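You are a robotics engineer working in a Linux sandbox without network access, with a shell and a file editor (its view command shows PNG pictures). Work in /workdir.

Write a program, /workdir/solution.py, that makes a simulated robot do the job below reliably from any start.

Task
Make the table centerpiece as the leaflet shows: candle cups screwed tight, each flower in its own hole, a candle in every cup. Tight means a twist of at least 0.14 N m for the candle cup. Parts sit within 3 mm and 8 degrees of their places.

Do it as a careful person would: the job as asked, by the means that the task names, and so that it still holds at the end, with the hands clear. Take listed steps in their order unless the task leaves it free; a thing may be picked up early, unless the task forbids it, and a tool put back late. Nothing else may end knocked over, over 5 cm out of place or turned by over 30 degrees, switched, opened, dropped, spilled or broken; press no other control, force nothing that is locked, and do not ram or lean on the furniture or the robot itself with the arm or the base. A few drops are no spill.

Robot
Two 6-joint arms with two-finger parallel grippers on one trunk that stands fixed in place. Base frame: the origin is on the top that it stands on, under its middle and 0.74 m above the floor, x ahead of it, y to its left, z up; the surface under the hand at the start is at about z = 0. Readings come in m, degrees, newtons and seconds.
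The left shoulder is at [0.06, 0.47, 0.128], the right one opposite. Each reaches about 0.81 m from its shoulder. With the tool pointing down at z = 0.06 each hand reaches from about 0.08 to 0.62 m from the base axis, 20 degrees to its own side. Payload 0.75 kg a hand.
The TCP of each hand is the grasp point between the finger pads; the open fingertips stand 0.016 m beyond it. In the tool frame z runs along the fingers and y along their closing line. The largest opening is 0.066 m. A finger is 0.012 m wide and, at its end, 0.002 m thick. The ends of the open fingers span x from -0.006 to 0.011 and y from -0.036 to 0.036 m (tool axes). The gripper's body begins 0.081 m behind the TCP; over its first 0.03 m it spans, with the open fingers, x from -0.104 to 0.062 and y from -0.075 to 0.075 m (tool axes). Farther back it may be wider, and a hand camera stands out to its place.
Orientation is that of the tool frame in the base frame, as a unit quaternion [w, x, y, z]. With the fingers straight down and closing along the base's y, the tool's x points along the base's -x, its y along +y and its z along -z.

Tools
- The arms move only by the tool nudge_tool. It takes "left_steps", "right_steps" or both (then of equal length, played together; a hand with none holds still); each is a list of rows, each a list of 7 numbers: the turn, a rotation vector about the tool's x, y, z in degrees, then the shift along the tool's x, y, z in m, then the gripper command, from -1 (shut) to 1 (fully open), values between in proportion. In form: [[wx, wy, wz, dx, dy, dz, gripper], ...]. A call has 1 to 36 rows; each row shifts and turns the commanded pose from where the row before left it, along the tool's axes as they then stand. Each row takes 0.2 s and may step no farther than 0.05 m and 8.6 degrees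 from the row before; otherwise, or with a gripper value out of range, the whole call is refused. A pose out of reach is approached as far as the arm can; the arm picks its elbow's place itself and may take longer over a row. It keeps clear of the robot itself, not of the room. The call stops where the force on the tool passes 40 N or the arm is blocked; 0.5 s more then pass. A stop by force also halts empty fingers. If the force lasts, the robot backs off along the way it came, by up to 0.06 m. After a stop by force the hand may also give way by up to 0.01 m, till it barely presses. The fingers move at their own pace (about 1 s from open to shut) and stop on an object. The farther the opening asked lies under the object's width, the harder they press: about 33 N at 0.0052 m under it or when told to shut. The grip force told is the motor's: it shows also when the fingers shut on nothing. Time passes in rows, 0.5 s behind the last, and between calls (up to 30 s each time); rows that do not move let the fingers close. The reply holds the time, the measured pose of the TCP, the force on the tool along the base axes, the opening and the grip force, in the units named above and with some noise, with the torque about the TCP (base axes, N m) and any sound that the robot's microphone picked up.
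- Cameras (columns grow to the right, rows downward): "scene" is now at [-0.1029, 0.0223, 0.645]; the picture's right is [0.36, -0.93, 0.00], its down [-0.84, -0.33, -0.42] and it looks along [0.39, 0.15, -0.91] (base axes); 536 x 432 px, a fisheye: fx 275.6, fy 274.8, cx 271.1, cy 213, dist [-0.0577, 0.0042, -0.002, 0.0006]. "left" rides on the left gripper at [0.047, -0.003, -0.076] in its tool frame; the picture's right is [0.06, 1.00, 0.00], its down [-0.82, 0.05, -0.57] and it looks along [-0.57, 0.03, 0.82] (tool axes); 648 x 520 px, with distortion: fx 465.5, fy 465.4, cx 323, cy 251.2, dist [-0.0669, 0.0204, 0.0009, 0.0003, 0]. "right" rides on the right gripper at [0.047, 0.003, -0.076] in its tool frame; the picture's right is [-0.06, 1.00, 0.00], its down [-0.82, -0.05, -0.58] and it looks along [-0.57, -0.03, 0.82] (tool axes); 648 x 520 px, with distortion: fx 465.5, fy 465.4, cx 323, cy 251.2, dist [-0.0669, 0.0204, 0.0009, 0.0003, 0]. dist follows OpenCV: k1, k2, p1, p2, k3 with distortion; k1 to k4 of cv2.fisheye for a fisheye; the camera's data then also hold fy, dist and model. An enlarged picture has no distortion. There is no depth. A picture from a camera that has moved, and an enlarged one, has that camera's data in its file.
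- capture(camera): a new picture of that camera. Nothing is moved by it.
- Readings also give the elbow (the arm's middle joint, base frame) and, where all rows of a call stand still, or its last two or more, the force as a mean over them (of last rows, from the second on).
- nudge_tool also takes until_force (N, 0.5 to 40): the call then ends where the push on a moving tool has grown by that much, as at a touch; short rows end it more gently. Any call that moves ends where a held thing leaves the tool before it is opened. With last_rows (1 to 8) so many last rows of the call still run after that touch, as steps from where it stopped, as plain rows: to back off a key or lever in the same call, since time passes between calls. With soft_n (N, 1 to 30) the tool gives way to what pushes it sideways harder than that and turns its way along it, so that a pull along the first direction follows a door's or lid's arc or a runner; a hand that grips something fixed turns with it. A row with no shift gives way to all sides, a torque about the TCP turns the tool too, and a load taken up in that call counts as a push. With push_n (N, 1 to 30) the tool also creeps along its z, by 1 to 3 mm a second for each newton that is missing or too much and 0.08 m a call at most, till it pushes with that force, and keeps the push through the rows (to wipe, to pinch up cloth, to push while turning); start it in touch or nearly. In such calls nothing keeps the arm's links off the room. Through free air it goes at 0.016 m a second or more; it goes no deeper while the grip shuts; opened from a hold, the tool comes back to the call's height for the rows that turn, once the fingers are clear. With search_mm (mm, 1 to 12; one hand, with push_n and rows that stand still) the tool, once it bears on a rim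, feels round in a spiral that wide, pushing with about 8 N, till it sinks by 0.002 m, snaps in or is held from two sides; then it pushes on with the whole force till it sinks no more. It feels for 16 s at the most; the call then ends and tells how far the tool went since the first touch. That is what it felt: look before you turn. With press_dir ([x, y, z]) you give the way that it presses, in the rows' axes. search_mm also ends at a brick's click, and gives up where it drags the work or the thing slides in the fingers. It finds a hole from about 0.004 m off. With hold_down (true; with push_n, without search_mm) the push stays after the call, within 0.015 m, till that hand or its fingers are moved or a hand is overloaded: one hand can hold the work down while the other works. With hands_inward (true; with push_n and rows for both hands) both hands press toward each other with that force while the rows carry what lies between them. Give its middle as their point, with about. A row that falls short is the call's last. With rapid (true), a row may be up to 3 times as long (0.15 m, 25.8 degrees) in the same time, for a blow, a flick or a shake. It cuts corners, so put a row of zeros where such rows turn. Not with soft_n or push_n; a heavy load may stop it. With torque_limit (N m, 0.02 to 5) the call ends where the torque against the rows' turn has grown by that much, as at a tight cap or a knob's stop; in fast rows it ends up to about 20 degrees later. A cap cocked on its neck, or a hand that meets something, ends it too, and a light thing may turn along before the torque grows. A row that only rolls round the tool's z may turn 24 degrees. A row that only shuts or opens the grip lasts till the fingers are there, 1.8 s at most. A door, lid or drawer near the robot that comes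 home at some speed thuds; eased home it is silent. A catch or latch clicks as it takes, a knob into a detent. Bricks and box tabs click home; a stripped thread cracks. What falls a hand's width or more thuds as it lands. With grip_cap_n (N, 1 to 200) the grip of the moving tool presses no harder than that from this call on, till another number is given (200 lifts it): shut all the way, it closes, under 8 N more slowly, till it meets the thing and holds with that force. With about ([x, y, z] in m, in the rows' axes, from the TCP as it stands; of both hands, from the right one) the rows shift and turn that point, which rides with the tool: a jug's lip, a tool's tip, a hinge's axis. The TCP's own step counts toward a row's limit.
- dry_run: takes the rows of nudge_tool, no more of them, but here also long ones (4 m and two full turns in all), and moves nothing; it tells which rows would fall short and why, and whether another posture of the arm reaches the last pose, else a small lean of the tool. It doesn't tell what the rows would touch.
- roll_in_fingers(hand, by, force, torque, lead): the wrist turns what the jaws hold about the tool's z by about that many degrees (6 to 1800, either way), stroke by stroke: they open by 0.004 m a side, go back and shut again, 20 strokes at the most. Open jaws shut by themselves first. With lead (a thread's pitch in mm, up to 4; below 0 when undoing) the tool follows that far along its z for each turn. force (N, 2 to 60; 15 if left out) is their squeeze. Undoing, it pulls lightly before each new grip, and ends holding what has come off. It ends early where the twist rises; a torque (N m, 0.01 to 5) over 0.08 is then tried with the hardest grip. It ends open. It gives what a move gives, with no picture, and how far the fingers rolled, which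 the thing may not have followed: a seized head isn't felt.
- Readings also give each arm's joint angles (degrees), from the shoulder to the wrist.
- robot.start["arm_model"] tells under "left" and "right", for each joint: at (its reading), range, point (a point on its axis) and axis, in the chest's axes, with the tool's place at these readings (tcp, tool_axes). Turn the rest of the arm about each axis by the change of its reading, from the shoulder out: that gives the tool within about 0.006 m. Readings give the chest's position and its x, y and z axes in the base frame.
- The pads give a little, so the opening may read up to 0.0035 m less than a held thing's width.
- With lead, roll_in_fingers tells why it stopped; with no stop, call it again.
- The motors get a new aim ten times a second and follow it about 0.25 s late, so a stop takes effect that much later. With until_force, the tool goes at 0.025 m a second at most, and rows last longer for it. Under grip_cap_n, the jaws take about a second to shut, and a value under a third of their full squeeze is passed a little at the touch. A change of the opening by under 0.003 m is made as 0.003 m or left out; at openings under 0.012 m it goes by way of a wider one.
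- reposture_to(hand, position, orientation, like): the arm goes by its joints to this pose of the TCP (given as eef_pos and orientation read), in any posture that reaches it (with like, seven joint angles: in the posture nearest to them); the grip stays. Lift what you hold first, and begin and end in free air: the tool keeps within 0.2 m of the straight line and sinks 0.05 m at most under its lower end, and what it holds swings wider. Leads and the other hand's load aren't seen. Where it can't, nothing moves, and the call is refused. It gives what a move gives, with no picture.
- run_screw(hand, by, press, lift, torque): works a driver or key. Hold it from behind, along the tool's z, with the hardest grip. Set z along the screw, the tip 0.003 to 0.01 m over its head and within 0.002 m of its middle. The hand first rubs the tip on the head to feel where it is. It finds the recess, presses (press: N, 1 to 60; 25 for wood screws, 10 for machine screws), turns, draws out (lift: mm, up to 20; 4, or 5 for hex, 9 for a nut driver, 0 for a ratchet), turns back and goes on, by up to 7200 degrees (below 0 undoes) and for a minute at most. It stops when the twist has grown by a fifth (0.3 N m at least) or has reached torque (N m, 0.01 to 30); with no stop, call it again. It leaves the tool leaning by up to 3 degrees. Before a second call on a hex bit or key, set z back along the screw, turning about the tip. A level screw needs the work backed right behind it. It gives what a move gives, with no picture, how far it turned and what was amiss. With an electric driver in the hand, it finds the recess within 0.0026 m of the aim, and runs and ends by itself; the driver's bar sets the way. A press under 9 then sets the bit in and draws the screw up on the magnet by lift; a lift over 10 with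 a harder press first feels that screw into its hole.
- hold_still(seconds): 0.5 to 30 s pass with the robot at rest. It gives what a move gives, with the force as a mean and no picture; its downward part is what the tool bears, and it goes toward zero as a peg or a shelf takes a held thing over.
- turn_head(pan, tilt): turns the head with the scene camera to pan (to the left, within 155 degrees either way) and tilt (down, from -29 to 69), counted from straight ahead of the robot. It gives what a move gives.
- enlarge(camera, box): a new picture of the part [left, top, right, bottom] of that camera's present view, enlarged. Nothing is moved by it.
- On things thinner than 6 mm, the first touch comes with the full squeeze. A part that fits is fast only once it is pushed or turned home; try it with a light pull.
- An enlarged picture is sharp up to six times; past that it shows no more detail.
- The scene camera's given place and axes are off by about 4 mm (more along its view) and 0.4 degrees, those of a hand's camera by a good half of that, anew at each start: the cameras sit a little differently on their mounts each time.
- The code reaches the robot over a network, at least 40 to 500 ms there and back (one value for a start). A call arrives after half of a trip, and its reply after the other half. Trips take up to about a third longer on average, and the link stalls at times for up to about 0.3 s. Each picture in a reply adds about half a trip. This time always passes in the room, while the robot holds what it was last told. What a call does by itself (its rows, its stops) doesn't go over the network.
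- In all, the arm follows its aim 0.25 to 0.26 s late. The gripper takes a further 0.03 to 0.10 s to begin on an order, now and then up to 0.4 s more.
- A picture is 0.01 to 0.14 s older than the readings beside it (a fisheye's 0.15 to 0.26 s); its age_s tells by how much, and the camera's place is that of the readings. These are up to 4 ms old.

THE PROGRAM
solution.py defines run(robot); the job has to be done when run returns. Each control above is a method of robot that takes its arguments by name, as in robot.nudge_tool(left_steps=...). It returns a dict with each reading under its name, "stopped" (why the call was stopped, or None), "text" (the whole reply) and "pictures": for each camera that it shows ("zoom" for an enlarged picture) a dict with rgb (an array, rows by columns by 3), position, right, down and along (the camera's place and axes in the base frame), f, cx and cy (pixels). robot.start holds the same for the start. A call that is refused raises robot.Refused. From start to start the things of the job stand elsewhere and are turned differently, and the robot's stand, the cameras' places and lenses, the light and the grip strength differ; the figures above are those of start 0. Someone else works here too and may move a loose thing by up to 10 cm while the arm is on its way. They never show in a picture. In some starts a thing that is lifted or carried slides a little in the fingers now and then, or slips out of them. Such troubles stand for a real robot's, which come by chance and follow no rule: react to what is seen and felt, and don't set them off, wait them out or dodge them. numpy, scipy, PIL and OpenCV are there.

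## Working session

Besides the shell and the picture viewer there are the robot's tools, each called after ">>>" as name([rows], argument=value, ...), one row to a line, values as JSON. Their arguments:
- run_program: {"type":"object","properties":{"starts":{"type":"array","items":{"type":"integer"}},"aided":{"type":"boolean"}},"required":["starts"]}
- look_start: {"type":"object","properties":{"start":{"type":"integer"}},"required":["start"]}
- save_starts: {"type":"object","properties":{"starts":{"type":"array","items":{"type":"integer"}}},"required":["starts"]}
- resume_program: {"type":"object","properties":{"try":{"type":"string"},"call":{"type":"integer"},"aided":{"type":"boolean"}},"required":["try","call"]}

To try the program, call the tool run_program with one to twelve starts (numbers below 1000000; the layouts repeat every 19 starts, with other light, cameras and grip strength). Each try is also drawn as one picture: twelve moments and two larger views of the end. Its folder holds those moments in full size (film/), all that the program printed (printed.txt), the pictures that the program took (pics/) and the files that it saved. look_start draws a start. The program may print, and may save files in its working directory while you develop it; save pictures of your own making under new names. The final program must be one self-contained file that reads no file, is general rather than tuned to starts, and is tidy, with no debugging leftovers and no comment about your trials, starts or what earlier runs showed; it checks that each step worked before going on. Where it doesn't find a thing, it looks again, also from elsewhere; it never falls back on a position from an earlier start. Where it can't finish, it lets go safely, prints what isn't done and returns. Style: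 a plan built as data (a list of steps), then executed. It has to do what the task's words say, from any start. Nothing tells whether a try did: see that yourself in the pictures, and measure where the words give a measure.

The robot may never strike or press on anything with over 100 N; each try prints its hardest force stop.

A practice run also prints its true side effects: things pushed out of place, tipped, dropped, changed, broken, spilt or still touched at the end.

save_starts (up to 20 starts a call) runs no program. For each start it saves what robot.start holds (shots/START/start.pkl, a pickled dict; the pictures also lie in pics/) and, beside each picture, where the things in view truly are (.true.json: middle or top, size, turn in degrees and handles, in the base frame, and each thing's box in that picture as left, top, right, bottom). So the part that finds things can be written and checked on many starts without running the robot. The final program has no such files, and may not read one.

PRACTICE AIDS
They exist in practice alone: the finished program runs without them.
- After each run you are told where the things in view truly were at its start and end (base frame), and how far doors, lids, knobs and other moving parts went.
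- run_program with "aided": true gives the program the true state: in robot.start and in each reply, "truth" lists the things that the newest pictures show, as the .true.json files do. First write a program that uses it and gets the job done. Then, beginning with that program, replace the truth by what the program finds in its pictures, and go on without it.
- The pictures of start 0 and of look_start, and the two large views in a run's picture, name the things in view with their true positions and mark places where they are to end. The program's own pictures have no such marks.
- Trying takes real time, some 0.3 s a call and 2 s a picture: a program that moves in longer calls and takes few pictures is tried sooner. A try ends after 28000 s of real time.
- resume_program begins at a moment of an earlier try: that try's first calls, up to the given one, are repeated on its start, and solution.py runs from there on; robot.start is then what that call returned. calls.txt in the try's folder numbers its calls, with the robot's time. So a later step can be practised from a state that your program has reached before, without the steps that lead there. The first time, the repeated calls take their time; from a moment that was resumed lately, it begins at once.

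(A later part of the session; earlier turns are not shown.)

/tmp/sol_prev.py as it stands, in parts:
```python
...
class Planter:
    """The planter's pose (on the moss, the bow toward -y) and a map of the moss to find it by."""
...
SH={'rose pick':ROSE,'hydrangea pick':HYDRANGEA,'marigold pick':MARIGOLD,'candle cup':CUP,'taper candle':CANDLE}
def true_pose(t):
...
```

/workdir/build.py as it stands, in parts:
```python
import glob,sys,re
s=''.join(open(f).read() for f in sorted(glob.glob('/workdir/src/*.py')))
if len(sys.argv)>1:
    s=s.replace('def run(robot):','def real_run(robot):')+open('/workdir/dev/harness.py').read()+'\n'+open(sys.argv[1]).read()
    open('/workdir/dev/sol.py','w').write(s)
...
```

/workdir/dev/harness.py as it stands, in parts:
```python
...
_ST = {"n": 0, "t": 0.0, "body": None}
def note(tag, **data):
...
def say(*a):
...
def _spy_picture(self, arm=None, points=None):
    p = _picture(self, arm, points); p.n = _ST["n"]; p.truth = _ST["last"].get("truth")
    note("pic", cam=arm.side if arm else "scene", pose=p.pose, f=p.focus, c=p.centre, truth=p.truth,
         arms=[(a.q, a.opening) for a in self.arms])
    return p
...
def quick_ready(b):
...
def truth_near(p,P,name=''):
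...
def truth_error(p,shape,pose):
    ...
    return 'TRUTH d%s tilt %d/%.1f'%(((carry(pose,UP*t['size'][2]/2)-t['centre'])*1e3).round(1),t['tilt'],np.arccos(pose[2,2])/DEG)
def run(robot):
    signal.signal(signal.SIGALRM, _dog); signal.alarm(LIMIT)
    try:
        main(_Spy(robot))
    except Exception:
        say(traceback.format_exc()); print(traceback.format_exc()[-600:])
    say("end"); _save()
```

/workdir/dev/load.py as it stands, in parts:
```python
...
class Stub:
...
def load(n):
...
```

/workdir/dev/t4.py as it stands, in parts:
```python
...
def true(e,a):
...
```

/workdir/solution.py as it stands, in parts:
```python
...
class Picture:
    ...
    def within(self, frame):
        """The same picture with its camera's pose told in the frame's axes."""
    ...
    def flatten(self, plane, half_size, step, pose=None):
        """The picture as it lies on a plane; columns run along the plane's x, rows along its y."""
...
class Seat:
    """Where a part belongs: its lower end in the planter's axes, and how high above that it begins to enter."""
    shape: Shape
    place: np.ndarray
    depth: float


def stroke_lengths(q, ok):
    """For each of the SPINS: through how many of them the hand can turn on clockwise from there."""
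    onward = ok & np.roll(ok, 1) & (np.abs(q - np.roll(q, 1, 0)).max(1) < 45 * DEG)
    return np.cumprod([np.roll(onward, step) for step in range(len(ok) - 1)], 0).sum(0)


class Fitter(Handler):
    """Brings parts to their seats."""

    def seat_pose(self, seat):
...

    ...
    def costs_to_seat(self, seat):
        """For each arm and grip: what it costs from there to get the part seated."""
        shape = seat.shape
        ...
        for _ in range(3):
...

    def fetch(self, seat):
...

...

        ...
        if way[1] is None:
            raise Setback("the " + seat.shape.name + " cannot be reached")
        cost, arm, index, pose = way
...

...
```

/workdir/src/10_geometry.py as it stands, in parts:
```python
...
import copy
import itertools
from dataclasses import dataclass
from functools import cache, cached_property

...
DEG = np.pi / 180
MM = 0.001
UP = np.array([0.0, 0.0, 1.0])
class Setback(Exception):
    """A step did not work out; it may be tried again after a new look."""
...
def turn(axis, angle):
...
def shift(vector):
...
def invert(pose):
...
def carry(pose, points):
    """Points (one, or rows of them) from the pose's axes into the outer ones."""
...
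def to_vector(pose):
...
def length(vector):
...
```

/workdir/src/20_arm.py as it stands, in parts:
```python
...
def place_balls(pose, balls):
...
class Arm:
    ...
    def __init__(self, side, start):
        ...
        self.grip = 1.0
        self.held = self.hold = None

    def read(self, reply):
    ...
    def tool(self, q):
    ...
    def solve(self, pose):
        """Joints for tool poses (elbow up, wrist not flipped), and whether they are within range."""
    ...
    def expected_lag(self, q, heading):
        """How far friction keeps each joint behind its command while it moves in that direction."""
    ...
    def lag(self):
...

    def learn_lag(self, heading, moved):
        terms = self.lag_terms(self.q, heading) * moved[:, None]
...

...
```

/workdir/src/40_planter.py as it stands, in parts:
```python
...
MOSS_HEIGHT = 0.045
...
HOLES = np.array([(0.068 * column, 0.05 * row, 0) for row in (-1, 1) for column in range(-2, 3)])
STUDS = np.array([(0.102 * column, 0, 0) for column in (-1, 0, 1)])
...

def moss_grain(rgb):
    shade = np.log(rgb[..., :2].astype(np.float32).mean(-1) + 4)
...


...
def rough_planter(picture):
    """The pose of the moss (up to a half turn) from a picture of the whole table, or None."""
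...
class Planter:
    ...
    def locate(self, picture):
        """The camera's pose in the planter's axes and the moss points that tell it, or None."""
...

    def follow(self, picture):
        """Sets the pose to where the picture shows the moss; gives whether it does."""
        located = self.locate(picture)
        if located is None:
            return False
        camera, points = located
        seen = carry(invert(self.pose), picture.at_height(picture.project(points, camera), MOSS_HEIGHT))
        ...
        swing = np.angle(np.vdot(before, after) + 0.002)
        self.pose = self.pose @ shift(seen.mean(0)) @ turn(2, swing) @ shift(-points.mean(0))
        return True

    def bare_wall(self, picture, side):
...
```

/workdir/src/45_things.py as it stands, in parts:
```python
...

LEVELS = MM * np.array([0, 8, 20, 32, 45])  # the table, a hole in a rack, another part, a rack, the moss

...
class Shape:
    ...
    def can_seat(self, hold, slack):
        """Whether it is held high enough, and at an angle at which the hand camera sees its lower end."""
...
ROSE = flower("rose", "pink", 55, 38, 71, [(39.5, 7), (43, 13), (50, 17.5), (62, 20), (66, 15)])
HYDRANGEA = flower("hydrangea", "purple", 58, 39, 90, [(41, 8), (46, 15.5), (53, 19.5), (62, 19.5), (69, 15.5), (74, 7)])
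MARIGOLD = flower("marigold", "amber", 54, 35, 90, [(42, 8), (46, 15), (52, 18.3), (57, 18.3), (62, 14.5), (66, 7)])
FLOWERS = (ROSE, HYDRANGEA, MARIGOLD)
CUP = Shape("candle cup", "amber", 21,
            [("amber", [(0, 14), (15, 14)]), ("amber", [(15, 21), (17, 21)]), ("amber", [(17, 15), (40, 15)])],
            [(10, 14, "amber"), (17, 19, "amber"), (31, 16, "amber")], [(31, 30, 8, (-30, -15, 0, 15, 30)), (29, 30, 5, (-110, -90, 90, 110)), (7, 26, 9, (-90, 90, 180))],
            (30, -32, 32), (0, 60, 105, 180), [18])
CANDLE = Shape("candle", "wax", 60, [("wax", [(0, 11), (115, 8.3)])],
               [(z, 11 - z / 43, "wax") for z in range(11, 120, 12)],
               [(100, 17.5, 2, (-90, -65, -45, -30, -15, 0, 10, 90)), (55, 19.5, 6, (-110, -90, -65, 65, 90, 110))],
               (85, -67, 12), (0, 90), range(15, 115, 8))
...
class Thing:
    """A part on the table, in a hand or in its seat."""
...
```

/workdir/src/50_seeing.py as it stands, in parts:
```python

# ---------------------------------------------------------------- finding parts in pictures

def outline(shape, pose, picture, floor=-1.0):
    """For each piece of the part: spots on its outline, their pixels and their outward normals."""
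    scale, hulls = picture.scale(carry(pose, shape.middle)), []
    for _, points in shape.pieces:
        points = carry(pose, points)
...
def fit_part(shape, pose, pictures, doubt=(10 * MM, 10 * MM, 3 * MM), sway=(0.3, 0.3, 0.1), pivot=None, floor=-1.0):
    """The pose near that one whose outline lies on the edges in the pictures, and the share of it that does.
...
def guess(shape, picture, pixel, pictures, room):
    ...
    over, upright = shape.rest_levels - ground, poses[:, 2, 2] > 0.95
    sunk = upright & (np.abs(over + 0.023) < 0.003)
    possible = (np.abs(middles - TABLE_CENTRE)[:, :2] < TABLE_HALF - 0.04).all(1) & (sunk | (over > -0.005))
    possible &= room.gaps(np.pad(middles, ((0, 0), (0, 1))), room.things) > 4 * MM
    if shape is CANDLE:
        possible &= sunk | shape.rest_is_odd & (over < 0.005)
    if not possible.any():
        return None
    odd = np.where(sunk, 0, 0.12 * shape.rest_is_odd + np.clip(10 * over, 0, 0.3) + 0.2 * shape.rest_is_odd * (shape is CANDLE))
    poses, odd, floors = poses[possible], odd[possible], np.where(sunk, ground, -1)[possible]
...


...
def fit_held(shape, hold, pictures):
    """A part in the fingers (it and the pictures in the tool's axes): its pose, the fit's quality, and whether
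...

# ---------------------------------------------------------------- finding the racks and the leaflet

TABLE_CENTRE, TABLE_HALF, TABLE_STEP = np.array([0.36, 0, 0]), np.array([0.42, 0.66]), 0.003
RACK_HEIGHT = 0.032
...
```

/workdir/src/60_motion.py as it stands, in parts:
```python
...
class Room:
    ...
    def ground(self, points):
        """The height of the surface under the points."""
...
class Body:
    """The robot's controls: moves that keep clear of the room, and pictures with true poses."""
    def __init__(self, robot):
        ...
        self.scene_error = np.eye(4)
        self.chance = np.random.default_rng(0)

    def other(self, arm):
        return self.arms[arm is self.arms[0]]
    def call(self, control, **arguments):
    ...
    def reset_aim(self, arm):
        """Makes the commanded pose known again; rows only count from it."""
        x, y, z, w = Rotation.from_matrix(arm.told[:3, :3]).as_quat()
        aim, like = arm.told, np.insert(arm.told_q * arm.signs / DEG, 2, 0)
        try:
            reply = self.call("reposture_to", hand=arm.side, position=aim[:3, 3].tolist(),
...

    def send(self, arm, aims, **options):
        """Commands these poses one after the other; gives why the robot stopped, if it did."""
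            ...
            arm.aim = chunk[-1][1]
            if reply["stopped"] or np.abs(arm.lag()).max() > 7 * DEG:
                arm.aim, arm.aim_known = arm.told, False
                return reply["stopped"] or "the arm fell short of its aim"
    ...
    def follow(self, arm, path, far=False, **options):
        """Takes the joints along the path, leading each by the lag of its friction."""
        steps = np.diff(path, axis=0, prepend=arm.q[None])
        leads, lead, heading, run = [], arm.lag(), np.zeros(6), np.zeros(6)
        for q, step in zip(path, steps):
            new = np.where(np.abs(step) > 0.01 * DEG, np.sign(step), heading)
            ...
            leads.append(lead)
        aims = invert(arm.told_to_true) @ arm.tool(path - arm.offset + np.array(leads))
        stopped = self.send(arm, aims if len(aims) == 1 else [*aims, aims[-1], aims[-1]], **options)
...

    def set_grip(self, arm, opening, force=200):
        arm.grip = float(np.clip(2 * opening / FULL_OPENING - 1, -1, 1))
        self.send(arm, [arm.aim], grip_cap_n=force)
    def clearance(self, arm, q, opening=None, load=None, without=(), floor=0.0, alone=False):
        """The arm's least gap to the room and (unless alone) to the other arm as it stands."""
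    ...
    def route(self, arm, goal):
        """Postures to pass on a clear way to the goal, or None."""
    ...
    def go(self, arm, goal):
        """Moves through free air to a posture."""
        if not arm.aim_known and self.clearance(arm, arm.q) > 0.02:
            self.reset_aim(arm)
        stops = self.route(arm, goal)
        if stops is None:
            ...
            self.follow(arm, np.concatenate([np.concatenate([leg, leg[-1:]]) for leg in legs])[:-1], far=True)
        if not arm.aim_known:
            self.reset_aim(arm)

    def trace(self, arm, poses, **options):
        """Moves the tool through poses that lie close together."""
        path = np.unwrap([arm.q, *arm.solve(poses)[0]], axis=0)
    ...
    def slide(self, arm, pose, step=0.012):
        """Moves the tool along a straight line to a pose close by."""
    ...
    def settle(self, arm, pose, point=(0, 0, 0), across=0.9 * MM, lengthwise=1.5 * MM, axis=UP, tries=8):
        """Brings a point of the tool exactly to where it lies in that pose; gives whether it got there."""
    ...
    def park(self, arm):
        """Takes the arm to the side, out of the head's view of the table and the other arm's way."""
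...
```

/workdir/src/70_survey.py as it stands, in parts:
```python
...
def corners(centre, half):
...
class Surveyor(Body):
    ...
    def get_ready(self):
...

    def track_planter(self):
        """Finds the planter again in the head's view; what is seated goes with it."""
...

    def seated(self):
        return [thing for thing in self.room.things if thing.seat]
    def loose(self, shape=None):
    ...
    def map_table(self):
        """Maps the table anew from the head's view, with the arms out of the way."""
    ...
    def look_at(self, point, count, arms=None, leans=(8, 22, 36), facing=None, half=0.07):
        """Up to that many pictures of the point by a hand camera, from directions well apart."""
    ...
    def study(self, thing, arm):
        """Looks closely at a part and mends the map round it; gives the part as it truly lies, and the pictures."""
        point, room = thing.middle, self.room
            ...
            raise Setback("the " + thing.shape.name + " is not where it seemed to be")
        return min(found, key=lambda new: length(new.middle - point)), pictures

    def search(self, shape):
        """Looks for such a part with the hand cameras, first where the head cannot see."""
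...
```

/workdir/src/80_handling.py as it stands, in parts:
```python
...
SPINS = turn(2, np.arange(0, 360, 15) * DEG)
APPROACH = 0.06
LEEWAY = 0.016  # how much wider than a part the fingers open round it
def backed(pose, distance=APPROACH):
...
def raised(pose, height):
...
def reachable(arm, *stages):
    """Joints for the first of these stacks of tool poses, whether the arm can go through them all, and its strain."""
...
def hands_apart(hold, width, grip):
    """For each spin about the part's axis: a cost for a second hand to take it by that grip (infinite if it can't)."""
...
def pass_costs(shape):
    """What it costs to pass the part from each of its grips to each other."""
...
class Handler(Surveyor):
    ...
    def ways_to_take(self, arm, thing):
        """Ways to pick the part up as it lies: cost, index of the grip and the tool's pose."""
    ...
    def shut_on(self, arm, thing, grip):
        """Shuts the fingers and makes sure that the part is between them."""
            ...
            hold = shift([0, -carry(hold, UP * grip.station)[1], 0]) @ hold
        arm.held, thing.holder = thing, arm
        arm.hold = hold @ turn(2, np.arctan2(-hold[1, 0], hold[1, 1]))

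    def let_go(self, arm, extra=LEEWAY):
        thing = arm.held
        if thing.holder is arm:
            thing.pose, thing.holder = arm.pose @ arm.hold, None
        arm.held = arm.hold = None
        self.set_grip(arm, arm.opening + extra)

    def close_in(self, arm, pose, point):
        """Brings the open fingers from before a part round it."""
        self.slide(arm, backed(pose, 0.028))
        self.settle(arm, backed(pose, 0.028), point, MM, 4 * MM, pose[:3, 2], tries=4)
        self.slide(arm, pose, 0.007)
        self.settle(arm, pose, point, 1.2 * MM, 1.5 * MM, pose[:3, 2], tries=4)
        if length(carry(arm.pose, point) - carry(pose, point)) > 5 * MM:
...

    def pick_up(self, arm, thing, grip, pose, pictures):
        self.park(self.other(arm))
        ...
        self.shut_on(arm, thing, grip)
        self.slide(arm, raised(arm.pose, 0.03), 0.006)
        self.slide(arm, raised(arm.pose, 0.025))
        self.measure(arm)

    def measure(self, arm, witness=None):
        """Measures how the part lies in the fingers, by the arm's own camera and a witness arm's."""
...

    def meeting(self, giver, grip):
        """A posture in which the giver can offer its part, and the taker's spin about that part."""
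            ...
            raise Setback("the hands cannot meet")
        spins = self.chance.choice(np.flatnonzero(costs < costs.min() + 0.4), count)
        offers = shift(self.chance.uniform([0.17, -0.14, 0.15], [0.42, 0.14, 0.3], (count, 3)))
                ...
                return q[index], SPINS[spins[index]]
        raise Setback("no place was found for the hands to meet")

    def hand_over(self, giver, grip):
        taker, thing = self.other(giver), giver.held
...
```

```bash
cd /workdir && python3 - <<'E'
import re
def sub(f,a,b,n=1):
    s=open('src/'+f).read();assert s.count(a)>=1,(f,a);open('src/'+f,'w').write(s.replace(a,b) if n==0 else s.replace(a,b,n))
# motion
sub('60_motion.py','''        x, y, z, w = Rotation.from_matrix(arm.told[:3, :3]).as_quat()
        aim, like = arm.told, np.insert(arm.told_q * arm.signs / DEG, 2, 0)
''','''        aim, like = arm.resting_aim(), np.insert(arm.told_q * arm.signs / DEG, 2, 0)
        x, y, z, w = Rotation.from_matrix(aim[:3, :3]).as_quat()
''')
sub('60_motion.py','''            if reply["stopped"] or np.abs(arm.lag()).max() > 7 * DEG:
''','''            miss = to_vector(invert(arm.told) @ arm.aim)
            if reply["stopped"] or length(miss[:3]) > 12 * DEG or length(miss[3:]) > 0.07:
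''')
sub('20_arm.py','''    def learn_lag(self''','''    def aims_for(self, q, lead):
        return invert(self.told_to_true) @ self.tool(q - self.offset + lead)

    def resting_aim(self):
        """The command under which the arm stays where it is and presses on nothing."""
        return self.aims_for(self.q, self.expected_lag(self.q, np.zeros(6)))

    def learn_lag(self''')
sub('60_motion.py','aims = invert(arm.told_to_true) @ arm.tool(path - arm.offset + np.array(leads))','aims = arm.aims_for(path, np.array(leads))')
sub('20_arm.py','self.held = self.hold = None','self.held = self.hold = self.pattern = None\n        self.hold_is_sure = False')
sub('60_motion.py','''        if not arm.aim_known and self.clearance(arm, arm.q) > 0.02:
            self.reset_aim(arm)
        stops''','''        stops''')
sub('60_motion.py','''        if not arm.aim_known:
            self.reset_aim(arm)

    def trace''','''
    def trace''')
sub('60_motion.py','''        """Takes the joints along the path, leading each by the lag of its friction."""
''','''        """Takes the joints along the path, leading each by the lag of its friction."""
        if not arm.aim_known:
            self.reset_aim(arm)
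''')
sub('60_motion.py','''    def set_grip(self, arm, opening, force=200):
''','''    def set_grip(self, arm, opening, force=200):
''')
# shapes
sub('45_things.py','[("wax", [(0, 11), (115, 8.3)])]','[("wax", [(0, 11), (118.5, 8.3)])]')
sub('45_things.py','LEVELS = MM * np.array([0, 8, 20, 32, 45])  # the table, a hole in a rack, another part, a rack, the moss',
 'LEVELS = MM * np.array([0, 8, 20, 32, 45, 64, 85])  # table, hole in a rack, another part, rack, moss, in and on a cup')
sub('50_seeing.py','''    sunk = upright & (np.abs(over + 0.023) < 0.003)
    possible = (np.abs(middles - TABLE_CENTRE)[:, :2] < TABLE_HALF - 0.04).all(1) & (sunk | (over > -0.005))
''','''    sunk = upright & (over > -0.026) & (over < -0.005)
    possible = (np.abs(middles - TABLE_CENTRE)[:, :2] < TABLE_HALF - 0.04).all(1) & (sunk | (over > -0.005)) & (over < 0.046)
''')
sub('50_seeing.py','''        possible &= sunk | shape.rest_is_odd & (over < 0.005)
''','''        possible &= sunk | shape.rest_is_odd & (over < 0.005) | (ground == MOSS_HEIGHT)
''')
sub('50_seeing.py','''    odd = np.where(sunk, 0, 0.12''','''    odd = np.where(sunk, 0.15 * (over > -0.02), 0.12''')
E
python3 - <<'E'
import re
p='/workdir/src/80_handling.py';s=open(p).read()
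i=s.index('    def let_go(self');j=s.index('    def close_in')
s=s[:i]+'''    def let_go(self, arm, extra=LEEWAY):
        thing = arm.held
        self.send(arm, [arm.resting_aim()])
        if thing.holder is arm:
            thing.pose, thing.holder = arm.pose @ arm.hold, None
        arm.held = arm.hold = None
        self.set_grip(arm, arm.opening + extra)
        self.reset_aim(arm)

    def lift(self, arm, height=APPROACH):
        self.slide(arm, raised(arm.pose, height), 0.008)

'''+s[j:]
s=s.replace('''        arm.held, thing.holder = thing, arm
''','''        arm.held, arm.hold_is_sure, thing.holder = thing, False, arm
''')
s=s.replace('def pick_up(self, arm, thing, grip, pose, pictures):','def pick_up(self, arm, thing, grip, pose):')
s=s.replace('''        self.slide(arm, raised(arm.pose, 0.03), 0.006)
        self.slide(arm, raised(arm.pose, 0.025))
        self.measure(arm)
''','''        self.lift(arm, 0.055)
''')
i=s.index('    def measure(self');j=s.index('    def meeting')
s=s[:i]+'''    def held_picture(self, arm, eye):
        """A picture of what the arm holds by that camera, told in the tool's axes."""
        box = carry(arm.pose @ arm.hold, arm.held.shape.points[::9]) + corners(0, 0.014)[:, None]
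        return self.picture(eye, box.reshape(-1, 3)).within(arm.pose)

    def measure(self, arm, witness=None):
        """Measures how the part lies in the fingers, by the arm's own camera and a witness arm's."""
        shape = arm.held.shape
        pictures = [self.held_picture(arm, eye) for eye in (arm, witness) if eye]
        hold, quality, arm.hold_is_sure = fit_held(shape, arm.hold, pictures)
        note("fit", pose=arm.pose @ hold, shape=shape.name, pics=[p.n for p in pictures])
        say("measure", arm.side, len(pictures), "q", round(quality, 2), arm.hold_is_sure, "moved", ((hold[:3, 3] - arm.hold[:3, 3]) * 1e3).round(1), "ang %.0f" % (np.arctan2(-hold[0, 2], -hold[2, 2]) / DEG), "w", arm.opening, truth_error(pictures[0], shape, arm.pose @ hold))
        if quality < 0.3:
            arm.hold_is_sure = False
            raise Setback("the " + shape.name + " is not seen well in the fingers")
        arm.hold, arm.pattern = hold, petal_pattern(pictures[0], carry(hold, shape.middle))

    def check_hold(self, arm):
        """Looks whether the part still lies in the fingers as measured. Before moss a stem doesn't show, but petals do."""
        if arm.held.shape not in FLOWERS:
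            return self.measure(arm)
        pattern = petal_pattern(self.held_picture(arm, arm), carry(arm.hold, arm.held.shape.middle))
        fit = cv2.matchTemplate(pattern, arm.pattern[20:-20, 20:-20], cv2.TM_CCOEFF_NORMED)
        _, best, _, spot = cv2.minMaxLoc(fit)
        say("pattern", round(best, 2), np.subtract(spot, 20))
        arm.hold_is_sure = best > 0.4 and length(np.subtract(spot, 20)) * PATTERN_STEP < 0.5 * MM

'''+s[j:]
i=s.index('    def hand_over(self')
s=s[:i]+'''    def offer(self, giver, grip):
        """Holds the part out to the other hand and measures it from both; gives that hand's spin about it."""
        taker = self.other(giver)
        posture, spin = self.meeting(giver, grip)
        if self.route(giver, posture) is None:
            self.park(taker)
        self.go(giver, posture)
        self.set_grip(taker, grip.width + LEEWAY)
        self.go(taker, taker.solve(backed(giver.pose @ giver.hold @ spin @ invert(grip.hold)))[0])
        self.measure(giver, taker)
        return spin

    def hand_over(self, giver, grip):
        taker, thing = self.other(giver), giver.held
        spin = self.offer(giver, grip)
        thing.pose = giver.pose @ giver.hold
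        pose = thing.pose @ spin @ invert(grip.hold)
        if not reachable(taker, pose, taker.pose)[1] or hands_apart(giver.hold @ spin, giver.opening, grip)[0] > 1:
            raise Setback("the " + thing.shape.name + " has shifted in the fingers")
        self.close_in(taker, pose, carry(grip.hold, UP * grip.station))
        self.shut_on(taker, thing, grip)
        self.let_go(giver, 0.01)
        self.slide(giver, backed(giver.pose), 0.008)
        self.measure(taker, giver)

    def put_down(self, arm):
        """Lays the part on a free spot of the table, as near to both arms and to its usual way to lie as can be."""
        shape, count = arm.held.shape, 4000
        self.park(self.other(arm))
        rests = self.chance.choice(np.flatnonzero(shape.rest_levels == 0), count, p=None)
        rests[::2] = self.chance.choice(np.flatnonzero((shape.rest_levels == 0) & ~shape.rest_is_odd), count // 2)
        spots = self.chance.normal([0.25, 0, 0], [0.1, 0.17, 0], (count, 3)) + UP * (shape.rest_heights[rests, None] + MM)
        parts = shift(spots) @ shape.rests[rests]
        poses = parts @ self.chance.choice(SPINS, count) @ invert(arm.hold)
        q, ok, strain = reachable(arm, poses, raised(poses, APPROACH))
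        usual = shape.rests[~shape.rest_is_odd][0, 2, 2] * (shape is not CANDLE)
        costs = strain + 5 * np.abs(spots[:, 1]) + 3 * np.abs(np.arccos(parts[:, 2, 2]) - np.arccos(usual))
        for index in sorted(np.flatnonzero(ok & (spots[:, 0] > 0.12)), key=costs.__getitem__)[:400]:
            round_it = self.room.gaps(place_balls(parts[index], shape.balls), floor=-1).min()
            if round_it > 0.03 and self.clearance(arm, q[index], arm.opening + LEEWAY, floor=-0.003) > 0.002:
                say("put down", shape.name, spots[index], "tilt %.0f" % (np.arccos(parts[index, 2, 2]) / DEG))
                self.go(arm, arm.solve(raised(poses[index], APPROACH))[0])
                self.slide(arm, raised(poses[index], 0.01))
                self.slide(arm, poses[index], 0.003)
                self.let_go(arm)
                return self.lift(arm)
        raise Setback("no free spot was found for the " + shape.name)

    def back_out(self, arm):
        """Takes a hand that stands close to something a little way back, straight up or along its fingers."""
        if self.clearance(arm, arm.q, floor=0.03) < 0.015:
            ways = shift(np.array([0.06 * UP, 0.03 * UP, *(np.outer([0.03, 0.06], -arm.pose[:3, 2]))])) @ arm.pose
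            q, ok = arm.solve(ways)
            ok &= np.abs(q - arm.q).max(1) < 45 * DEG
            gaps = np.minimum(self.clearance(arm, q), 0.03) + np.minimum(self.clearance(arm, (q + arm.q) / 2), 0.01)
            if ok.any():
                self.slide(arm, ways[np.argmax(np.where(ok, gaps, -1))], 0.008)

    def recover(self):
        """After a setback: finds out what the hands still hold, and gets them clear."""
        self.call("hold_still", seconds=1)
        for arm in self.arms:
            if arm.held and arm.opening < 0.003:
                say("LOST", arm.held.shape.name)
                if arm.held.holder is arm:
                    arm.held.holder = self.other(arm) if self.other(arm).held else None
                arm.held = arm.hold = None
                self.set_grip(arm, 0.03)
        for arm in self.arms:
            if arm.held and (arm.held.holder is not arm or arm.held.seat):
                self.let_go(arm, 0.01)
        for arm in sorted(self.arms, key=lambda arm: bool(arm.held)):
            with suppress(Setback):
                self.back_out(arm)
'''
s=s.replace(', count, p=None)',', count)')
open(p,'w').write(s)
p='/workdir/src/50_seeing.py';s=open(p).read()
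s=s.replace('''

# ---------------------------------------------------------------- finding the racks''','''

def petal_pattern(picture, middle):
    """The fine pattern round the middle of a part."""
    plane = shift(middle - picture.origin) @ picture.pose
    return grain_of(picture.flatten(plane, (0.014, 0.014), PATTERN_STEP))


# ---------------------------------------------------------------- finding the racks''')
s=s.replace('''finding parts in pictures

''','''finding parts in pictures

PATTERN_STEP = 0.15 * MM


''')
open(p,'w').write(s)
p='/workdir/src/40_planter.py';s=open(p).read().replace('moss_grain','grain_of');open(p,'w').write(s)
p='/workdir/src/10_geometry.py';s=open(p).read().replace('import itertools\n','import itertools\nfrom contextlib import suppress\n');open(p,'w').write(s)
E
cat > src/85_fitting.py <<'E'


# ---------------------------------------------------------------- fitting the parts

TIGHT = 0.27  # N m as read; the wrist's own friction is part of it
RELAY_COST = 3.0


@dataclass(eq=False)
class Seat:
    """Where a part belongs: its lower end in the planter's axes, and how high above that it begins to enter."""
    shape: Shape
    name: str
    place: np.ndarray
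    depth: float
    part: Thing = None


def stroke_lengths(q, ok):
    """For each of the SPINS: through how many of them the hand can turn on clockwise from there."""
    onward = ok & np.roll(ok, 1) & (np.abs(q - np.roll(q, 1, 0)).max(1) < 45 * DEG)
    return np.cumprod([np.roll(onward, step) for step in range(len(ok) - 1)], 0).sum(0)


class Fitter(Handler):
    """Brings parts to their seats."""

    def seat_pose(self, seat, height=0):
        return self.room.planter.pose @ shift(seat.place + UP * height)

    def way_to_seat(self, arm, hold, width, seat):
        """The best way to seat a part held like that: its cost (infinite if there is none), spin and stroke."""
        poses = self.seat_pose(seat) @ SPINS @ invert(hold)
        heights = (0, seat.depth + 0.015, APPROACH + 0.005)
        q, ok, strain = reachable(arm, *(raised(poses, height) for height in (-0.004, *heights)))
        costs, strokes = np.full(len(SPINS), np.inf), np.zeros(len(SPINS))
        if ok.any():
            gap = np.min([self.clearance(arm, arm.solve(raised(poses[ok], height))[0], width + 0.01, without=[seat.part], alone=True)
                          for height in heights], 0)
            costs[ok] = np.where(gap > 0, 1.5 * strain[ok] + 2 * np.clip(1 - gap / 0.007, 0, 1) ** 2, np.inf)
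        if seat.shape is CUP:
            strokes = stroke_lengths(q, np.isfinite(costs) & (strain < 0.7))
            costs = np.where(strokes > 2, costs + 4 / np.sqrt(strokes + 0.01), np.inf)
        else:
            costs += 0.03 * np.abs(q[:, 5])
        best = np.argmin(costs)
        return costs[best], SPINS[best], strokes[best] * 2 * np.pi / len(SPINS)

    def costs_to_seat(self, seat):
        """For each arm and grip: what it costs from there to get the part seated."""
        shape = seat.shape
        seating = np.array([grip in shape.seating_grips for grip in shape.grips])
        costs = np.array([[self.way_to_seat(arm, grip.hold, grip.width, seat)[0] + 0.01 * abs(grip.angle)
                           if fits else np.inf for grip, fits in zip(shape.grips, seating)] for arm in self.arms])
        if shape is CUP:
            costs = np.where(seating, np.minimum(costs, costs.min() + RELAY_COST), costs)
        for _ in range(3):
            costs = np.minimum(costs, (pass_costs(shape) * (1 + 2 * (shape is CUP)) + costs[::-1, None]).min(-1))
        return costs

    def best_way(self, thing, onward):
        """The cheapest way to pick the part up and get it seated: cost, arm, grip and the tool's pose."""
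        ways = [(cost + min(onward[number, index], 9), arm, thing.shape.grips[index], pose)
                for number, arm in enumerate(self.arms) for cost, index, pose in self.ways_to_take(arm, thing)]
        nearest = min(self.arms, key=lambda arm: length(arm.shoulder - thing.middle))
        return min(ways, key=lambda way: way[0] + self.chance.uniform(0, self.whim), default=(20, nearest, None, None))

    def lies_on_planter(self, thing):
        return self.room.ground(thing.middle[None])[0] == MOSS_HEIGHT

    def fetch(self, seat):
        """Picks up the part that is easiest to bring to the seat; one that lies on the planter goes first."""
        shape = seat.shape
        self.map_table()
        if not self.loose(shape):
            self.search(shape)
        if not self.loose(shape):
            raise Setback("no " + shape.name + " was found")
        onward = self.costs_to_seat(seat)
        ways = {thing: self.best_way(thing, onward) for thing in self.loose(shape)}
        thing = min(ways, key=lambda thing: ways[thing][0] - 3 * thing.quality - 5 * self.lies_on_planter(thing))
        thing = self.study(thing, ways[thing][1])
        cost, arm, grip, pose = self.best_way(thing, onward)
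        if grip is None:
            raise Setback("the " + shape.name + " cannot be reached")
        say("pick", shape.name, thing.middle, "tilt", round(np.arccos(thing.pose[2, 2]) / DEG), "q", round(thing.quality, 2), arm.side, grip.station, grip.angle, "cost", round(cost, 2), truth_error(self.last_picture, thing.shape, thing.pose))
        self.pick_up(arm, thing, grip, pose)
        if shape in FLOWERS and self.lies_on_planter(thing) and thing.pose[2, 2] < 0.9:
            self.put_down(arm)
        else:
            self.measure(arm)

    def advance(self, seat):
        """Does the next thing that brings a part nearer to the seat; gives whether it has been put in."""
        arm = next((arm for arm in self.arms if arm.held), None)
        if arm is None:
            return self.fetch(seat)
        shape = seat.shape
        passes = np.array([hands_apart(arm.hold, arm.opening, grip).min() for grip in shape.grips])
        if shape.can_seat(arm.hold, 8) and np.isfinite(self.way_to_seat(arm, arm.hold, arm.opening, seat)[0]):
            if arm.hold_is_sure:
                return self.put_in(arm, seat)
            self.offer(arm, shape.grips[np.argmin(passes + self.chance.uniform(0, 0.3, len(passes)))])
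            return False
        passes += self.costs_to_seat(seat)[1 - self.arms.index(arm)] + self.chance.uniform(0, self.whim, len(passes))
        if np.isinf(passes.min()) or shape is CUP and shape.can_seat(arm.hold, 8):
            self.put_down(arm)
        else:
            self.hand_over(arm, shape.grips[np.argmin(passes)])
        return False

    def hover(self, arm, seat, place):
        """Brings the hand over the seat and finds the planter from there; place is the tool in the seat's axes."""
        self.park(self.other(arm))
        self.go(arm, arm.solve(self.seat_pose(seat, APPROACH) @ place)[0])
        before = self.room.planter.pose
        if not self.follow_planter(self.picture(arm)):
            say("NO MOSS")
            self.park(arm)
            self.track_planter()
            self.go(arm, arm.solve(self.seat_pose(seat, APPROACH) @ place)[0])
        moved = length(carry(self.room.planter.pose, seat.place) - carry(before, seat.place))
        say("planter moved %.1f" % (moved * 1e3))
        if moved > 0.008:
            raise Setback("the planter has been moved")

    def put_in(self, arm, seat):
        """Lowers the held part into its seat and lets go; gives False if it has shifted in the fingers on the way."""
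        _, spin, stroke = self.way_to_seat(arm, arm.hold, arm.opening, seat)
        self.hover(arm, seat, spin @ invert(arm.hold))
        self.check_hold(arm)
        if not arm.hold_is_sure:
            return False
        place, tip = spin @ invert(arm.hold), arm.hold[:3, 3]
        above = self.seat_pose(seat, seat.depth + 0.005) @ place
        self.slide(arm, raised(above, 0.002), 0.008)
        ok = self.settle(arm, above, tip, 0.8 * MM, 2.5 * MM)
        say("above", ok, (self.height_in(arm, seat, True) * 1e3).round(1))
        self.slide(arm, self.seat_pose(seat, seat.depth - 0.006) @ place, 0.003)
        say("entered", (self.height_in(arm, seat, True) * 1e3).round(1), arm.force)
        if self.height_in(arm, seat) < seat.depth - 0.002 and seat.shape is not CUP:
            self.slide(arm, self.seat_pose(seat, -0.002) @ place, 0.003)
        elif seat.shape is CUP:
            self.twist(arm, seat, place, stroke, 0.002)
        say("down", (self.height_in(arm, seat, True) * 1e3).round(1), arm.force, arm.opening)
        if self.height_in(arm, seat) > seat.depth - 0.004:
            arm.hold_is_sure = False
            self.lift(arm, 0.04)
            raise Setback("the " + seat.shape.name + " did not go in")
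        self.let_go(arm, 0.01)
        self.lift(arm)
        return True

    def height_in(self, arm, seat, full=False):
        return carry(invert(self.seat_pose(seat)) @ arm.pose, arm.hold[:3, 3])[slice(None) if full else 2]

    def twist(self, arm, seat, place, stroke, height):
        """Turns the held cup clockwise by one stroke at most; gives how far it went and whether it is tight."""
        def turn_to(start, end, step, **options):
            angles = np.linspace(start, end, int((end - start) / step) + 2)[1:]
            self.trace(arm, self.seat_pose(seat, height) @ turn(2, -angles) @ place, **options)

        def turned(near):
            now = invert(self.seat_pose(seat)) @ arm.pose @ invert(place) @ turn(2, near)
            return near - np.arctan2(now[1, 0], now[0, 0])

        def resistance():
            return -arm.torque @ arm.pose[:3, 2]

        angle = 0
        while angle < stroke - 5 * DEG and resistance() < TIGHT:
            firm = resistance() > 0.1
            goal = min(angle + (4 if firm else 60) * DEG, stroke)
            try:
                turn_to(angle, goal, 6 * DEG, **({} if firm else {"torque_limit": 0.12}))
                angle = goal
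            except Setback:
                if arm.opening < 0.02:
                    raise
                angle = max(turned(goal), angle + 2 * DEG)
            say("twist", "%.0f/%.0f" % (angle / DEG, turned(angle) / DEG), "tz %.3f" % resistance(), (self.height_in(arm, seat, True) * 1e3).round(1), arm.opening, self.peek(arm, seat) if resistance() > 0.08 else "")
        return angle, resistance() >= TIGHT

    def tighten(self, seat):
        """Turns a cup that stands on its stud, stroke by stroke, until it is tight."""
        ways = [(*self.way_to_seat(arm, grip.hold, grip.width, seat), arm, grip) for arm in self.arms for grip in CUP.seating_grips]
        cost, spin, stroke, arm, grip = min(ways, key=lambda way: way[0] + 0.01 * abs(way[4].angle) + self.chance.uniform(0, self.whim))
        if np.isinf(cost):
            raise Setback("the candle cup cannot be reached")
        say("tighten", arm.side, grip.angle, round(stroke / DEG))
        place, height = spin @ invert(grip.hold), 0.002
        self.set_grip(arm, grip.width + LEEWAY)
        self.hover(arm, seat, place)
        self.slide(arm, self.seat_pose(seat, 0.025) @ place)
        self.settle(arm, self.seat_pose(seat, 0.025) @ place, carry(grip.hold, UP * grip.station), MM, 4 * MM, tries=4)
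        self.slide(arm, self.seat_pose(seat, height) @ place, 0.006)
        for _ in range(int(1800 * DEG / stroke) + 1):
            seat.part.pose = self.seat_pose(seat, height) @ spin
            self.settle(arm, seat.part.pose @ invert(grip.hold), carry(grip.hold, UP * grip.station), 1.2 * MM, 1.5 * MM, tries=4)
            self.shut_on(arm, seat.part, grip)
            angle, tight = self.twist(arm, seat, place, stroke, height - MM)
            self.let_go(arm)
            seat.part.pose = self.seat_pose(seat)
            if tight:
                return self.lift(arm)
            self.trace(arm, self.seat_pose(seat, height) @ turn(2, -np.linspace(angle, 0, int(angle / (8 * DEG)) + 2)) @ place)
        self.lift(arm)
        raise Setback("the candle cup does not get tight")

    def inspect(self, seat, slack=0.0022):
        """Looks from two sides whether a part sits in the seat, and enters it in the map if so."""
        shape, room = seat.shape, self.room
        if seat.part:
            room.things.remove(seat.part)
        middle = carry(self.seat_pose(seat), shape.middle)
        room.things = [thing for thing in room.things if thing.seat or length(thing.middle - middle) > 0.025]
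        part, seat.part = Thing(shape, self.seat_pose(seat)), None
        room.things.append(part)
        pictures = self.look_at(middle, 2, leans=(30, 45), half=0.1)
        for picture in pictures:
            self.follow_planter(picture)
        floor = self.seat_pose(seat)[2, 3] + (0.04 if shape in FLOWERS else 0.002 if shape is CUP else seat.depth)
        part.pose, part.quality = fit_part(shape, self.seat_pose(seat), pictures, (2 * MM, 2 * MM, 6 * MM), (0.03, 0.03, 0.1), floor=floor)
        off = part.middle - carry(self.seat_pose(seat), shape.middle)
        note("fit", pose=part.pose, shape=shape.name, pics=[p.n for p in pictures])
        say("inspect", seat.name, len(pictures), "q %.2f" % part.quality, (off * 1e3).round(1), truth_error(pictures[-1], shape, part.pose) if pictures else "")
        if part.quality > 0.35 and length(off[:2]) < 0.005 and off[2] < slack:
            part.seat, seat.part = seat, part
        return seat.part is not None
E
python3 - <<'E'
def sub(f,a,b):
    s=open('/workdir/src/'+f).read();assert s.count(a)>=1,(f,a);open('/workdir/src/'+f,'w').write(s.replace(a,b))
s=open('/workdir/src/70_survey.py').read()
i=s.index('    def track_planter');j=s.index('    def seated')
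s=s[:i]+'''    def move_planter(self, pose):
        """Enters a new pose of the planter in the map; what is seated goes with it."""
        for thing in self.seated():
            thing.pose = pose @ invert(self.room.planter.pose) @ thing.pose
        self.room.planter.pose = pose

    def follow_planter(self, picture):
        pose = self.room.planter.seen_in(picture)
        if pose is not None:
            self.move_planter(pose)
        return pose is not None

    def track_planter(self):
        """Finds the planter again in the head's view."""
        before = self.room.planter.pose
        if not self.follow_planter(self.picture(points=carry(before, corners(0, [0.21, 0.12, 0])))):
            pose = rough_planter(self.picture(points=corners([0.3, 0, 0], [0.3, 0.42, 0])))
            if pose is not None and length(pose[:3, 3] - before[:3, 3]) > 0.02:
                self.move_planter(pose @ turn(2, np.pi * (pose[:3, 0] @ before[:3, 0] < 0)))
                self.follow_planter(self.picture(points=carry(pose, corners(0, [0.21, 0.12, 0]))))

'''+s[j:]
open('/workdir/src/70_survey.py','w').write(s)
sub('70_survey.py','gives the part as it truly lies, and the pictures.','gives the part as it truly lies.')
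sub('70_survey.py','key=lambda new: length(new.middle - point)), pictures','key=lambda new: length(new.middle - point))')
sub('40_planter.py','''    def follow(self, picture):
        """Sets the pose to where the picture shows the moss; gives whether it does."""
        located = self.locate(picture)
        if located is None:
            return False
''','''    def seen_in(self, picture):
        """The pose at which the picture shows the moss, or None."""
        located = self.locate(picture)
        if located is None:
            return None
''')
sub('40_planter.py','''        self.pose = self.pose @ shift(seen.mean(0)) @ turn(2, swing) @ shift(-points.mean(0))
        return True
''','''        return self.pose @ shift(seen.mean(0)) @ turn(2, swing) @ shift(-points.mean(0))
''')
sub('60_motion.py','''        self.chance = np.random.default_rng(0)
''','''        self.chance = np.random.default_rng(0)
        self.whim = 0.0  # how much worse than the best a choice may be; it grows while tries fail
''')
E
cat > src/90_plan.py <<'E'


# ---------------------------------------------------------------- the plan

FLOWER_ROWS = [ROSE, HYDRANGEA, MARIGOLD, HYDRANGEA, ROSE,  # along the bow
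               ROSE, MARIGOLD, HYDRANGEA, MARIGOLD, ROSE]
CUP_SEATS = [Seat(CUP, f"stud {number}", stud + UP * MM, 10 * MM) for number, stud in enumerate(STUDS, 1)]
FLOWER_SEATS = [Seat(shape, f"hole {number}", hole - UP * 23 * MM, 23 * MM)
                for number, (shape, hole) in enumerate(zip(FLOWER_ROWS, HOLES), 1)]
CANDLE_SEATS = [Seat(CANDLE, f"cup {number}", stud + UP * 18.5 * MM, 22.5 * MM) for number, stud in enumerate(STUDS, 1)]

PLAN = [
    ("screw on", CUP_SEATS),
    ("put in", [seat for seat in FLOWER_SEATS if seat.shape is ROSE]),
    ("put in", [seat for seat in FLOWER_SEATS if seat.shape is HYDRANGEA]),
    ("put in", [seat for seat in FLOWER_SEATS if seat.shape is MARIGOLD]),
    ("put in", CANDLE_SEATS),
]
TRIES = 10


class Builder(Fitter):
    """Works the plan off."""

    def fit(self, seat):
        """Gets a part into the seat; gives whether it sits."""
        for _ in range(8):
            if self.advance(seat):
                return self.inspect(seat, 0.007 if seat.shape is CUP else 0.0022)
        raise Setback("the " + seat.shape.name + " keeps shifting in the fingers")

    def screw_on(self, seat):
        if not seat.part and not self.fit(seat):
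            return False
        self.tighten(seat)
        return self.inspect(seat)

    def carry_out(self, action, seat):
        """Tries one action till it has worked; gives whether it has."""
        for attempt in range(TRIES):
            self.whim = 0.4 * attempt
            try:
                holding = [arm for arm in self.arms if arm.held]
                if holding and attempt % 3 == 0:
                    self.put_down(holding[0])
                if {"screw on": self.screw_on, "put in": self.fit}[action](seat):
                    return True
            except Setback as setback:
                say("SETBACK", setback)
                self.recover()
        return False

    def build(self):
        self.get_ready()
        for action, seats in PLAN:
            for seat in self.in_best_order(seats):
                say("=====", action, seat.shape.name, seat.name)
                if not self.carry_out(action, seat):
                    print("Not done:", seat.shape.name, seat.name)
        for arm in self.arms:
            self.park(arm)

    def in_best_order(self, seats):
        """The seats far from the parts come first, so that no hand has to reach over what is done."""
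        supply = np.mean([thing.middle for thing in self.loose(seats[0].shape)] or [np.zeros(3)], 0)
        return sorted(seats, key=lambda seat: -length(self.seat_pose(seat)[:3, 3] - supply))


def run(robot):
    Builder(robot).build()
E
python3 - <<'E'
s=open('/workdir/dev/harness.py').read()
s=s.replace('''p.truth = _ST["last"].get("truth")
''','''p.truth = _ST["last"].get("truth"); self.last_picture = p
''')
s=s.replace('def run(robot):','''def _peek(self,arm,seat):
    c=self.seat_pose(seat)[:3,3];p=self.picture(arm,corners(c+UP*.02,[.03,.03,.03]))
    if not p.truth:return ''
    t=truth_near(p,c,'cup');u=truth_near(p,c,'planter')
    return (t and (t['yaw'],t['tilt'],t['foot_top_z'][0]),u and (u['centre'][:2],u['yaw']))
Body.peek=_peek
def run(robot):''')
open('/workdir/dev/harness.py','w').write(s)
E
cat > dev/exp10.py <<'E'
LIMIT=1500
def main(robot):
    b=Builder(robot);b.get_ready=lambda:quick_ready(b)
    del PLAN[1:];b.build()
E
python3 build.py dev/exp10.py; python3 -m pyflakes solution.py 2>/dev/null | head; cat dev/fake.py
```

```text
1940 lines
import pickle,sys,numpy as np
sys.path.insert(0,'/workdir/dev')
from sol import *
import sol
class R:
    Refused=KeyError
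    def __init__(s,i):s.start=pickle.load(open(f'/workdir/shots/{i}/start.pkl','rb'))
if __name__=='__main__':
  for i in range(19):
    b=Surveyor(R(i));t=time.time();o=[]
    for a in b.arms:
        home=a.solve(shift([a.shoulder[0]+.2,a.shoulder[1],.3])@turn(1,np.pi))[0];r=b.route(a,home)
        o+=[round(float(b.clearance(a,a.q)),3),None if r is None else len(r),np.round(np.abs(a.tool(a.q)-a.told).max(),5),np.round(a.crook/DEG,2)]
    print(i,*o,round(time.time()-t,2))
```

```bash
cd /workdir && cat > dev/t19.py <<'E'
from load import *
import json,sol
def truth(i):
    T=[]
    for c in('scene','left','right'):
        for t in json.load(open(f'/workdir/shots/{i}/pics/000_{c}.true.json'))['things']:
            if not any(t['centre']==u['centre'] for u in T):T.append(t)
    return T
for i in map(int,sys.argv[1:]):
    b=Builder(Stub(i));r=b.room;r.unknown=r.unknown[-1:];T=truth(i);t0=time.time()
    p=[t for t in T if 'planter' in t['name']][0];r.planter=Planter.__new__(Planter);r.planter.pose=shift([*p['centre'][:2],.045])@turn(2,p['yaw']*DEG)
    r.things=[Thing(SH[t['name']],true_pose(t)) for t in T if t['name'] in SH]
    for a in b.arms:a.told=shift([a.shoulder[0]+.2,a.shoulder[1],.3])@turn(1,np.pi);a.told_q=a.solve(a.told)[0]
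    o=[]
    for act,seats in PLAN:
        for s in b.in_best_order(seats):
            on=b.costs_to_seat(s);W={t:b.best_way(t,on) for t in b.loose(s.shape)}
            direct=min(on[k,s.shape.grips.index(g)] for k in(0,1) for g in s.shape.seating_grips)
            if W:
                t=min(W,key=lambda t:W[t][0]);r.things.remove(t);w=W[t];o.append('%s%.1f/%.1f'%(s.shape.name[0].upper() if s.shape is not CANDLE else 'T',direct,w[0]))
            else:o.append('%.1f/-'%direct)
            t=Thing(s.shape,b.seat_pose(s));t.seat=s;r.things.append(t)
        o.append('|')
    print(i,p['centre'][:2],p['yaw'],' '.join(o),'%.0fs'%(time.time()-t0),flush=True)
E
cd dev; (python3 t19.py 0 1 2 3 4 5 6 7 8 9 > /tmp/a.txt 2>&1 &  python3 t19.py 10 11 12 13 14 15 16 17 18 > /tmp/b.txt 2>&1; wait); cat /tmp/a.txt /tmp/b.txt
```

```text
0 [0.36, 0.07] -90.0 C0.9/1.0 C0.9/2.2 0.9/- | R0.2/0.7 R0.2/1.8 R0.2/2.1 R0.2/2.1 | H0.2/1.2 H0.2/1.3 H0.2/2.4 | M0.2/1.4 M0.2/1.4 M0.2/3.4 | T0.1/0.6 T0.1/0.1 T0.0/0.0 | 5s
1 [0.249, 0.046] -172.0 C1.0/1.0 C0.9/1.1 0.9/- | R0.2/0.7 R0.2/1.0 R0.2/20.0 R0.2/20.0 | H0.2/1.3 H0.2/1.3 H0.2/1.9 | M0.2/1.4 M0.2/1.5 M0.2/1.6 | T0.0/0.0 T0.0/0.0 T0.1/0.1 | 2s
2 [0.36, -0.03] -90.0 C0.9/2.2 C0.9/2.3 0.9/- | R0.2/2.2 R0.2/2.1 R0.2/2.4 R0.2/6.9 | H0.2/1.2 H0.2/1.3 H0.2/1.3 | M0.2/1.4 M0.2/1.4 M0.2/2.5 | T0.0/1.6 T0.1/0.6 T0.1/0.2 | 2s
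3 [0.368, 0.131] 82.0 C0.9/0.9 C0.9/3.9 0.9/- | R0.2/0.4 R0.2/0.7 R0.2/1.5 R0.2/1.7 | H0.2/1.3 H0.2/1.3 H0.2/1.3 | M0.2/1.4 M0.2/1.4 M0.2/2.2 | T0.1/0.1 T0.0/0.0 T0.0/0.0 | 2s
4 [0.41, -0.033] 93.0 C0.9/0.9 C1.5/1.5 0.9/- | R0.2/1.6 R0.2/0.7 R0.2/2.1 R0.2/1.7 | H0.2/1.3 H0.2/1.3 H0.2/1.6 | M0.2/1.4 M0.2/1.4 M0.2/1.4 | T0.0/2.7 T0.4/1.0 T0.1/0.1 | 2s
5 [0.353, 0.031] -89.0 C0.9/1.7 C0.9/1.9 0.9/- | R0.2/1.6 R0.2/2.0 R0.2/2.2 R0.2/20.0 | H0.2/1.4 H0.2/5.2 H0.2/6.1 | M0.2/1.4 M0.2/1.4 M0.2/4.4 | T0.1/1.0 T0.1/0.1 T0.0/0.0 | 2s
6 [0.367, 0.068] -91.0 C0.9/3.9 C0.9/20.0 0.9/- | R0.2/0.8 R0.2/1.6 R0.2/2.2 R0.2/20.0 | H0.2/1.3 H0.2/1.4 H0.2/1.3 | M0.2/1.4 M0.2/1.4 M0.2/1.6 | T0.1/0.6 T0.1/0.1 T0.0/0.0 | 2s
7 [0.348, -0.028] -2.0 C0.9/0.9 C0.9/20.0 1.7/- | R0.2/1.7 R0.3/1.3 R0.2/2.0 R0.2/2.2 | H0.2/1.2 H0.2/1.3 H0.2/1.3 | M0.2/1.4 M0.2/1.5 M0.2/20.0 | T0.0/0.1 T0.1/0.6 T0.4/1.0 | 2s
8 [0.403, -0.016] -103.0 C0.9/3.9 C1.6/1.7 0.9/- | R0.2/0.7 R0.2/0.7 R0.2/1.6 R0.2/2.3 | H0.2/1.2 H0.2/1.5 H0.2/2.1 | M0.2/1.4 M0.2/1.4 M0.2/1.7 | T0.0/1.3 T0.4/0.6 T0.1/0.2 | 2s
9 [0.18, 0.033] -87.0 C0.9/1.1 C0.9/0.9 C0.9/0.9 | R0.2/1.7 R0.2/1.8 R0.2/2.3 R0.2/3.8 | H0.2/1.3 H0.2/1.4 0.2/- | M0.2/1.4 M0.2/1.4 M0.2/1.4 | T0.0/0.6 T0.0/0.0 T0.0/0.0 | 2s
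10 [0.301, 0.058] 4.0 C0.9/1.0 C0.9/1.9 0.9/- | R0.2/0.7 R0.2/1.8 R0.2/1.9 R0.2/2.0 | H0.2/1.3 H0.2/1.2 H0.2/2.4 | M0.2/1.4 M0.2/1.4 M0.2/3.0 | T0.0/0.0 T0.0/0.0 T0.1/0.1 | 5s
11 [0.247, 0.117] -176.0 C0.9/2.1 C0.9/4.0 0.9/- | R0.2/0.8 R0.2/1.3 R0.2/2.3 R0.2/2.3 | H0.2/1.3 H0.2/1.3 H0.2/2.1 | M0.2/0.3 M0.2/1.4 M0.2/3.8 | T0.0/0.0 T0.0/0.0 T0.0/0.0 | 2s
12 [0.346, -0.011] -93.0 C0.9/2.5 C1.0/1.1 0.9/- | R0.2/2.2 R0.2/2.6 R0.2/3.4 R0.2/20.0 | H0.2/1.2 H0.2/1.3 H0.2/1.3 | M0.2/1.4 M0.2/3.7 M0.2/20.0 | T0.0/1.0 T0.2/0.6 T0.0/0.0 | 2s
13 [0.36, -0.023] -3.0 C0.9/1.0 C1.0/2.0 1.8/- | R0.3/0.7 R0.3/0.7 R0.2/1.6 R0.2/2.1 | H0.2/1.2 H0.2/2.3 H0.2/1.3 | M0.2/1.4 M0.2/1.5 M0.2/1.4 | T0.0/0.3 T0.2/0.6 T0.4/1.0 | 2s
14 [0.346, 0.039] -93.0 C0.9/3.9 C0.9/2.0 0.9/- | R0.2/0.7 R0.2/1.6 R0.2/2.6 R0.2/20.0 | H0.2/1.2 H0.2/1.3 H0.2/20.0 | M0.2/0.3 M0.2/1.4 M0.2/3.1 | T0.0/0.7 T0.1/0.1 T0.0/0.0 | 2s
15 [0.36, -0.03] -90.0 C0.9/1.6 C0.9/2.6 0.9/- | R0.2/1.5 R0.2/1.8 R0.2/20.0 R0.2/20.0 | H0.2/1.2 H0.2/1.3 H0.2/1.4 | M0.2/1.7 M0.2/2.0 M0.2/20.0 | T0.0/1.6 T0.1/0.6 T0.1/0.1 | 2s
16 [0.354, -0.041] -90.0 C0.9/2.1 C0.9/0.9 0.9/- | R0.2/0.7 R0.2/1.8 R0.2/0.7 R0.2/2.3 | H0.2/1.2 H0.2/1.3 H0.2/1.4 | M0.2/1.4 M0.2/1.4 M0.2/20.0 | T0.0/2.5 T0.1/0.6 T0.1/0.1 | 2s
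17 [0.368, -0.022] -89.0 C0.9/1.6 C1.1/20.0 0.9/- | R0.2/2.0 R0.2/2.8 R0.2/20.0 R0.2/20.0 | H0.2/0.4 H0.2/1.2 H0.2/1.4 | M0.2/1.4 M0.2/3.8 M0.2/20.0 | T0.0/1.4 T0.3/0.6 T0.1/0.1 | 2s
18 [0.287, 0.044] -16.0 C0.9/1.5 C0.9/2.5 1.5/- | R0.2/0.9 R0.2/1.2 R0.2/1.8 R0.2/1.7 | H0.2/1.2 H0.2/1.2 H0.2/2.4 | M0.2/1.4 M0.2/1.4 M0.2/1.4 | T0.0/0.0 T0.4/0.6 T0.0/0.0 | 2s
```

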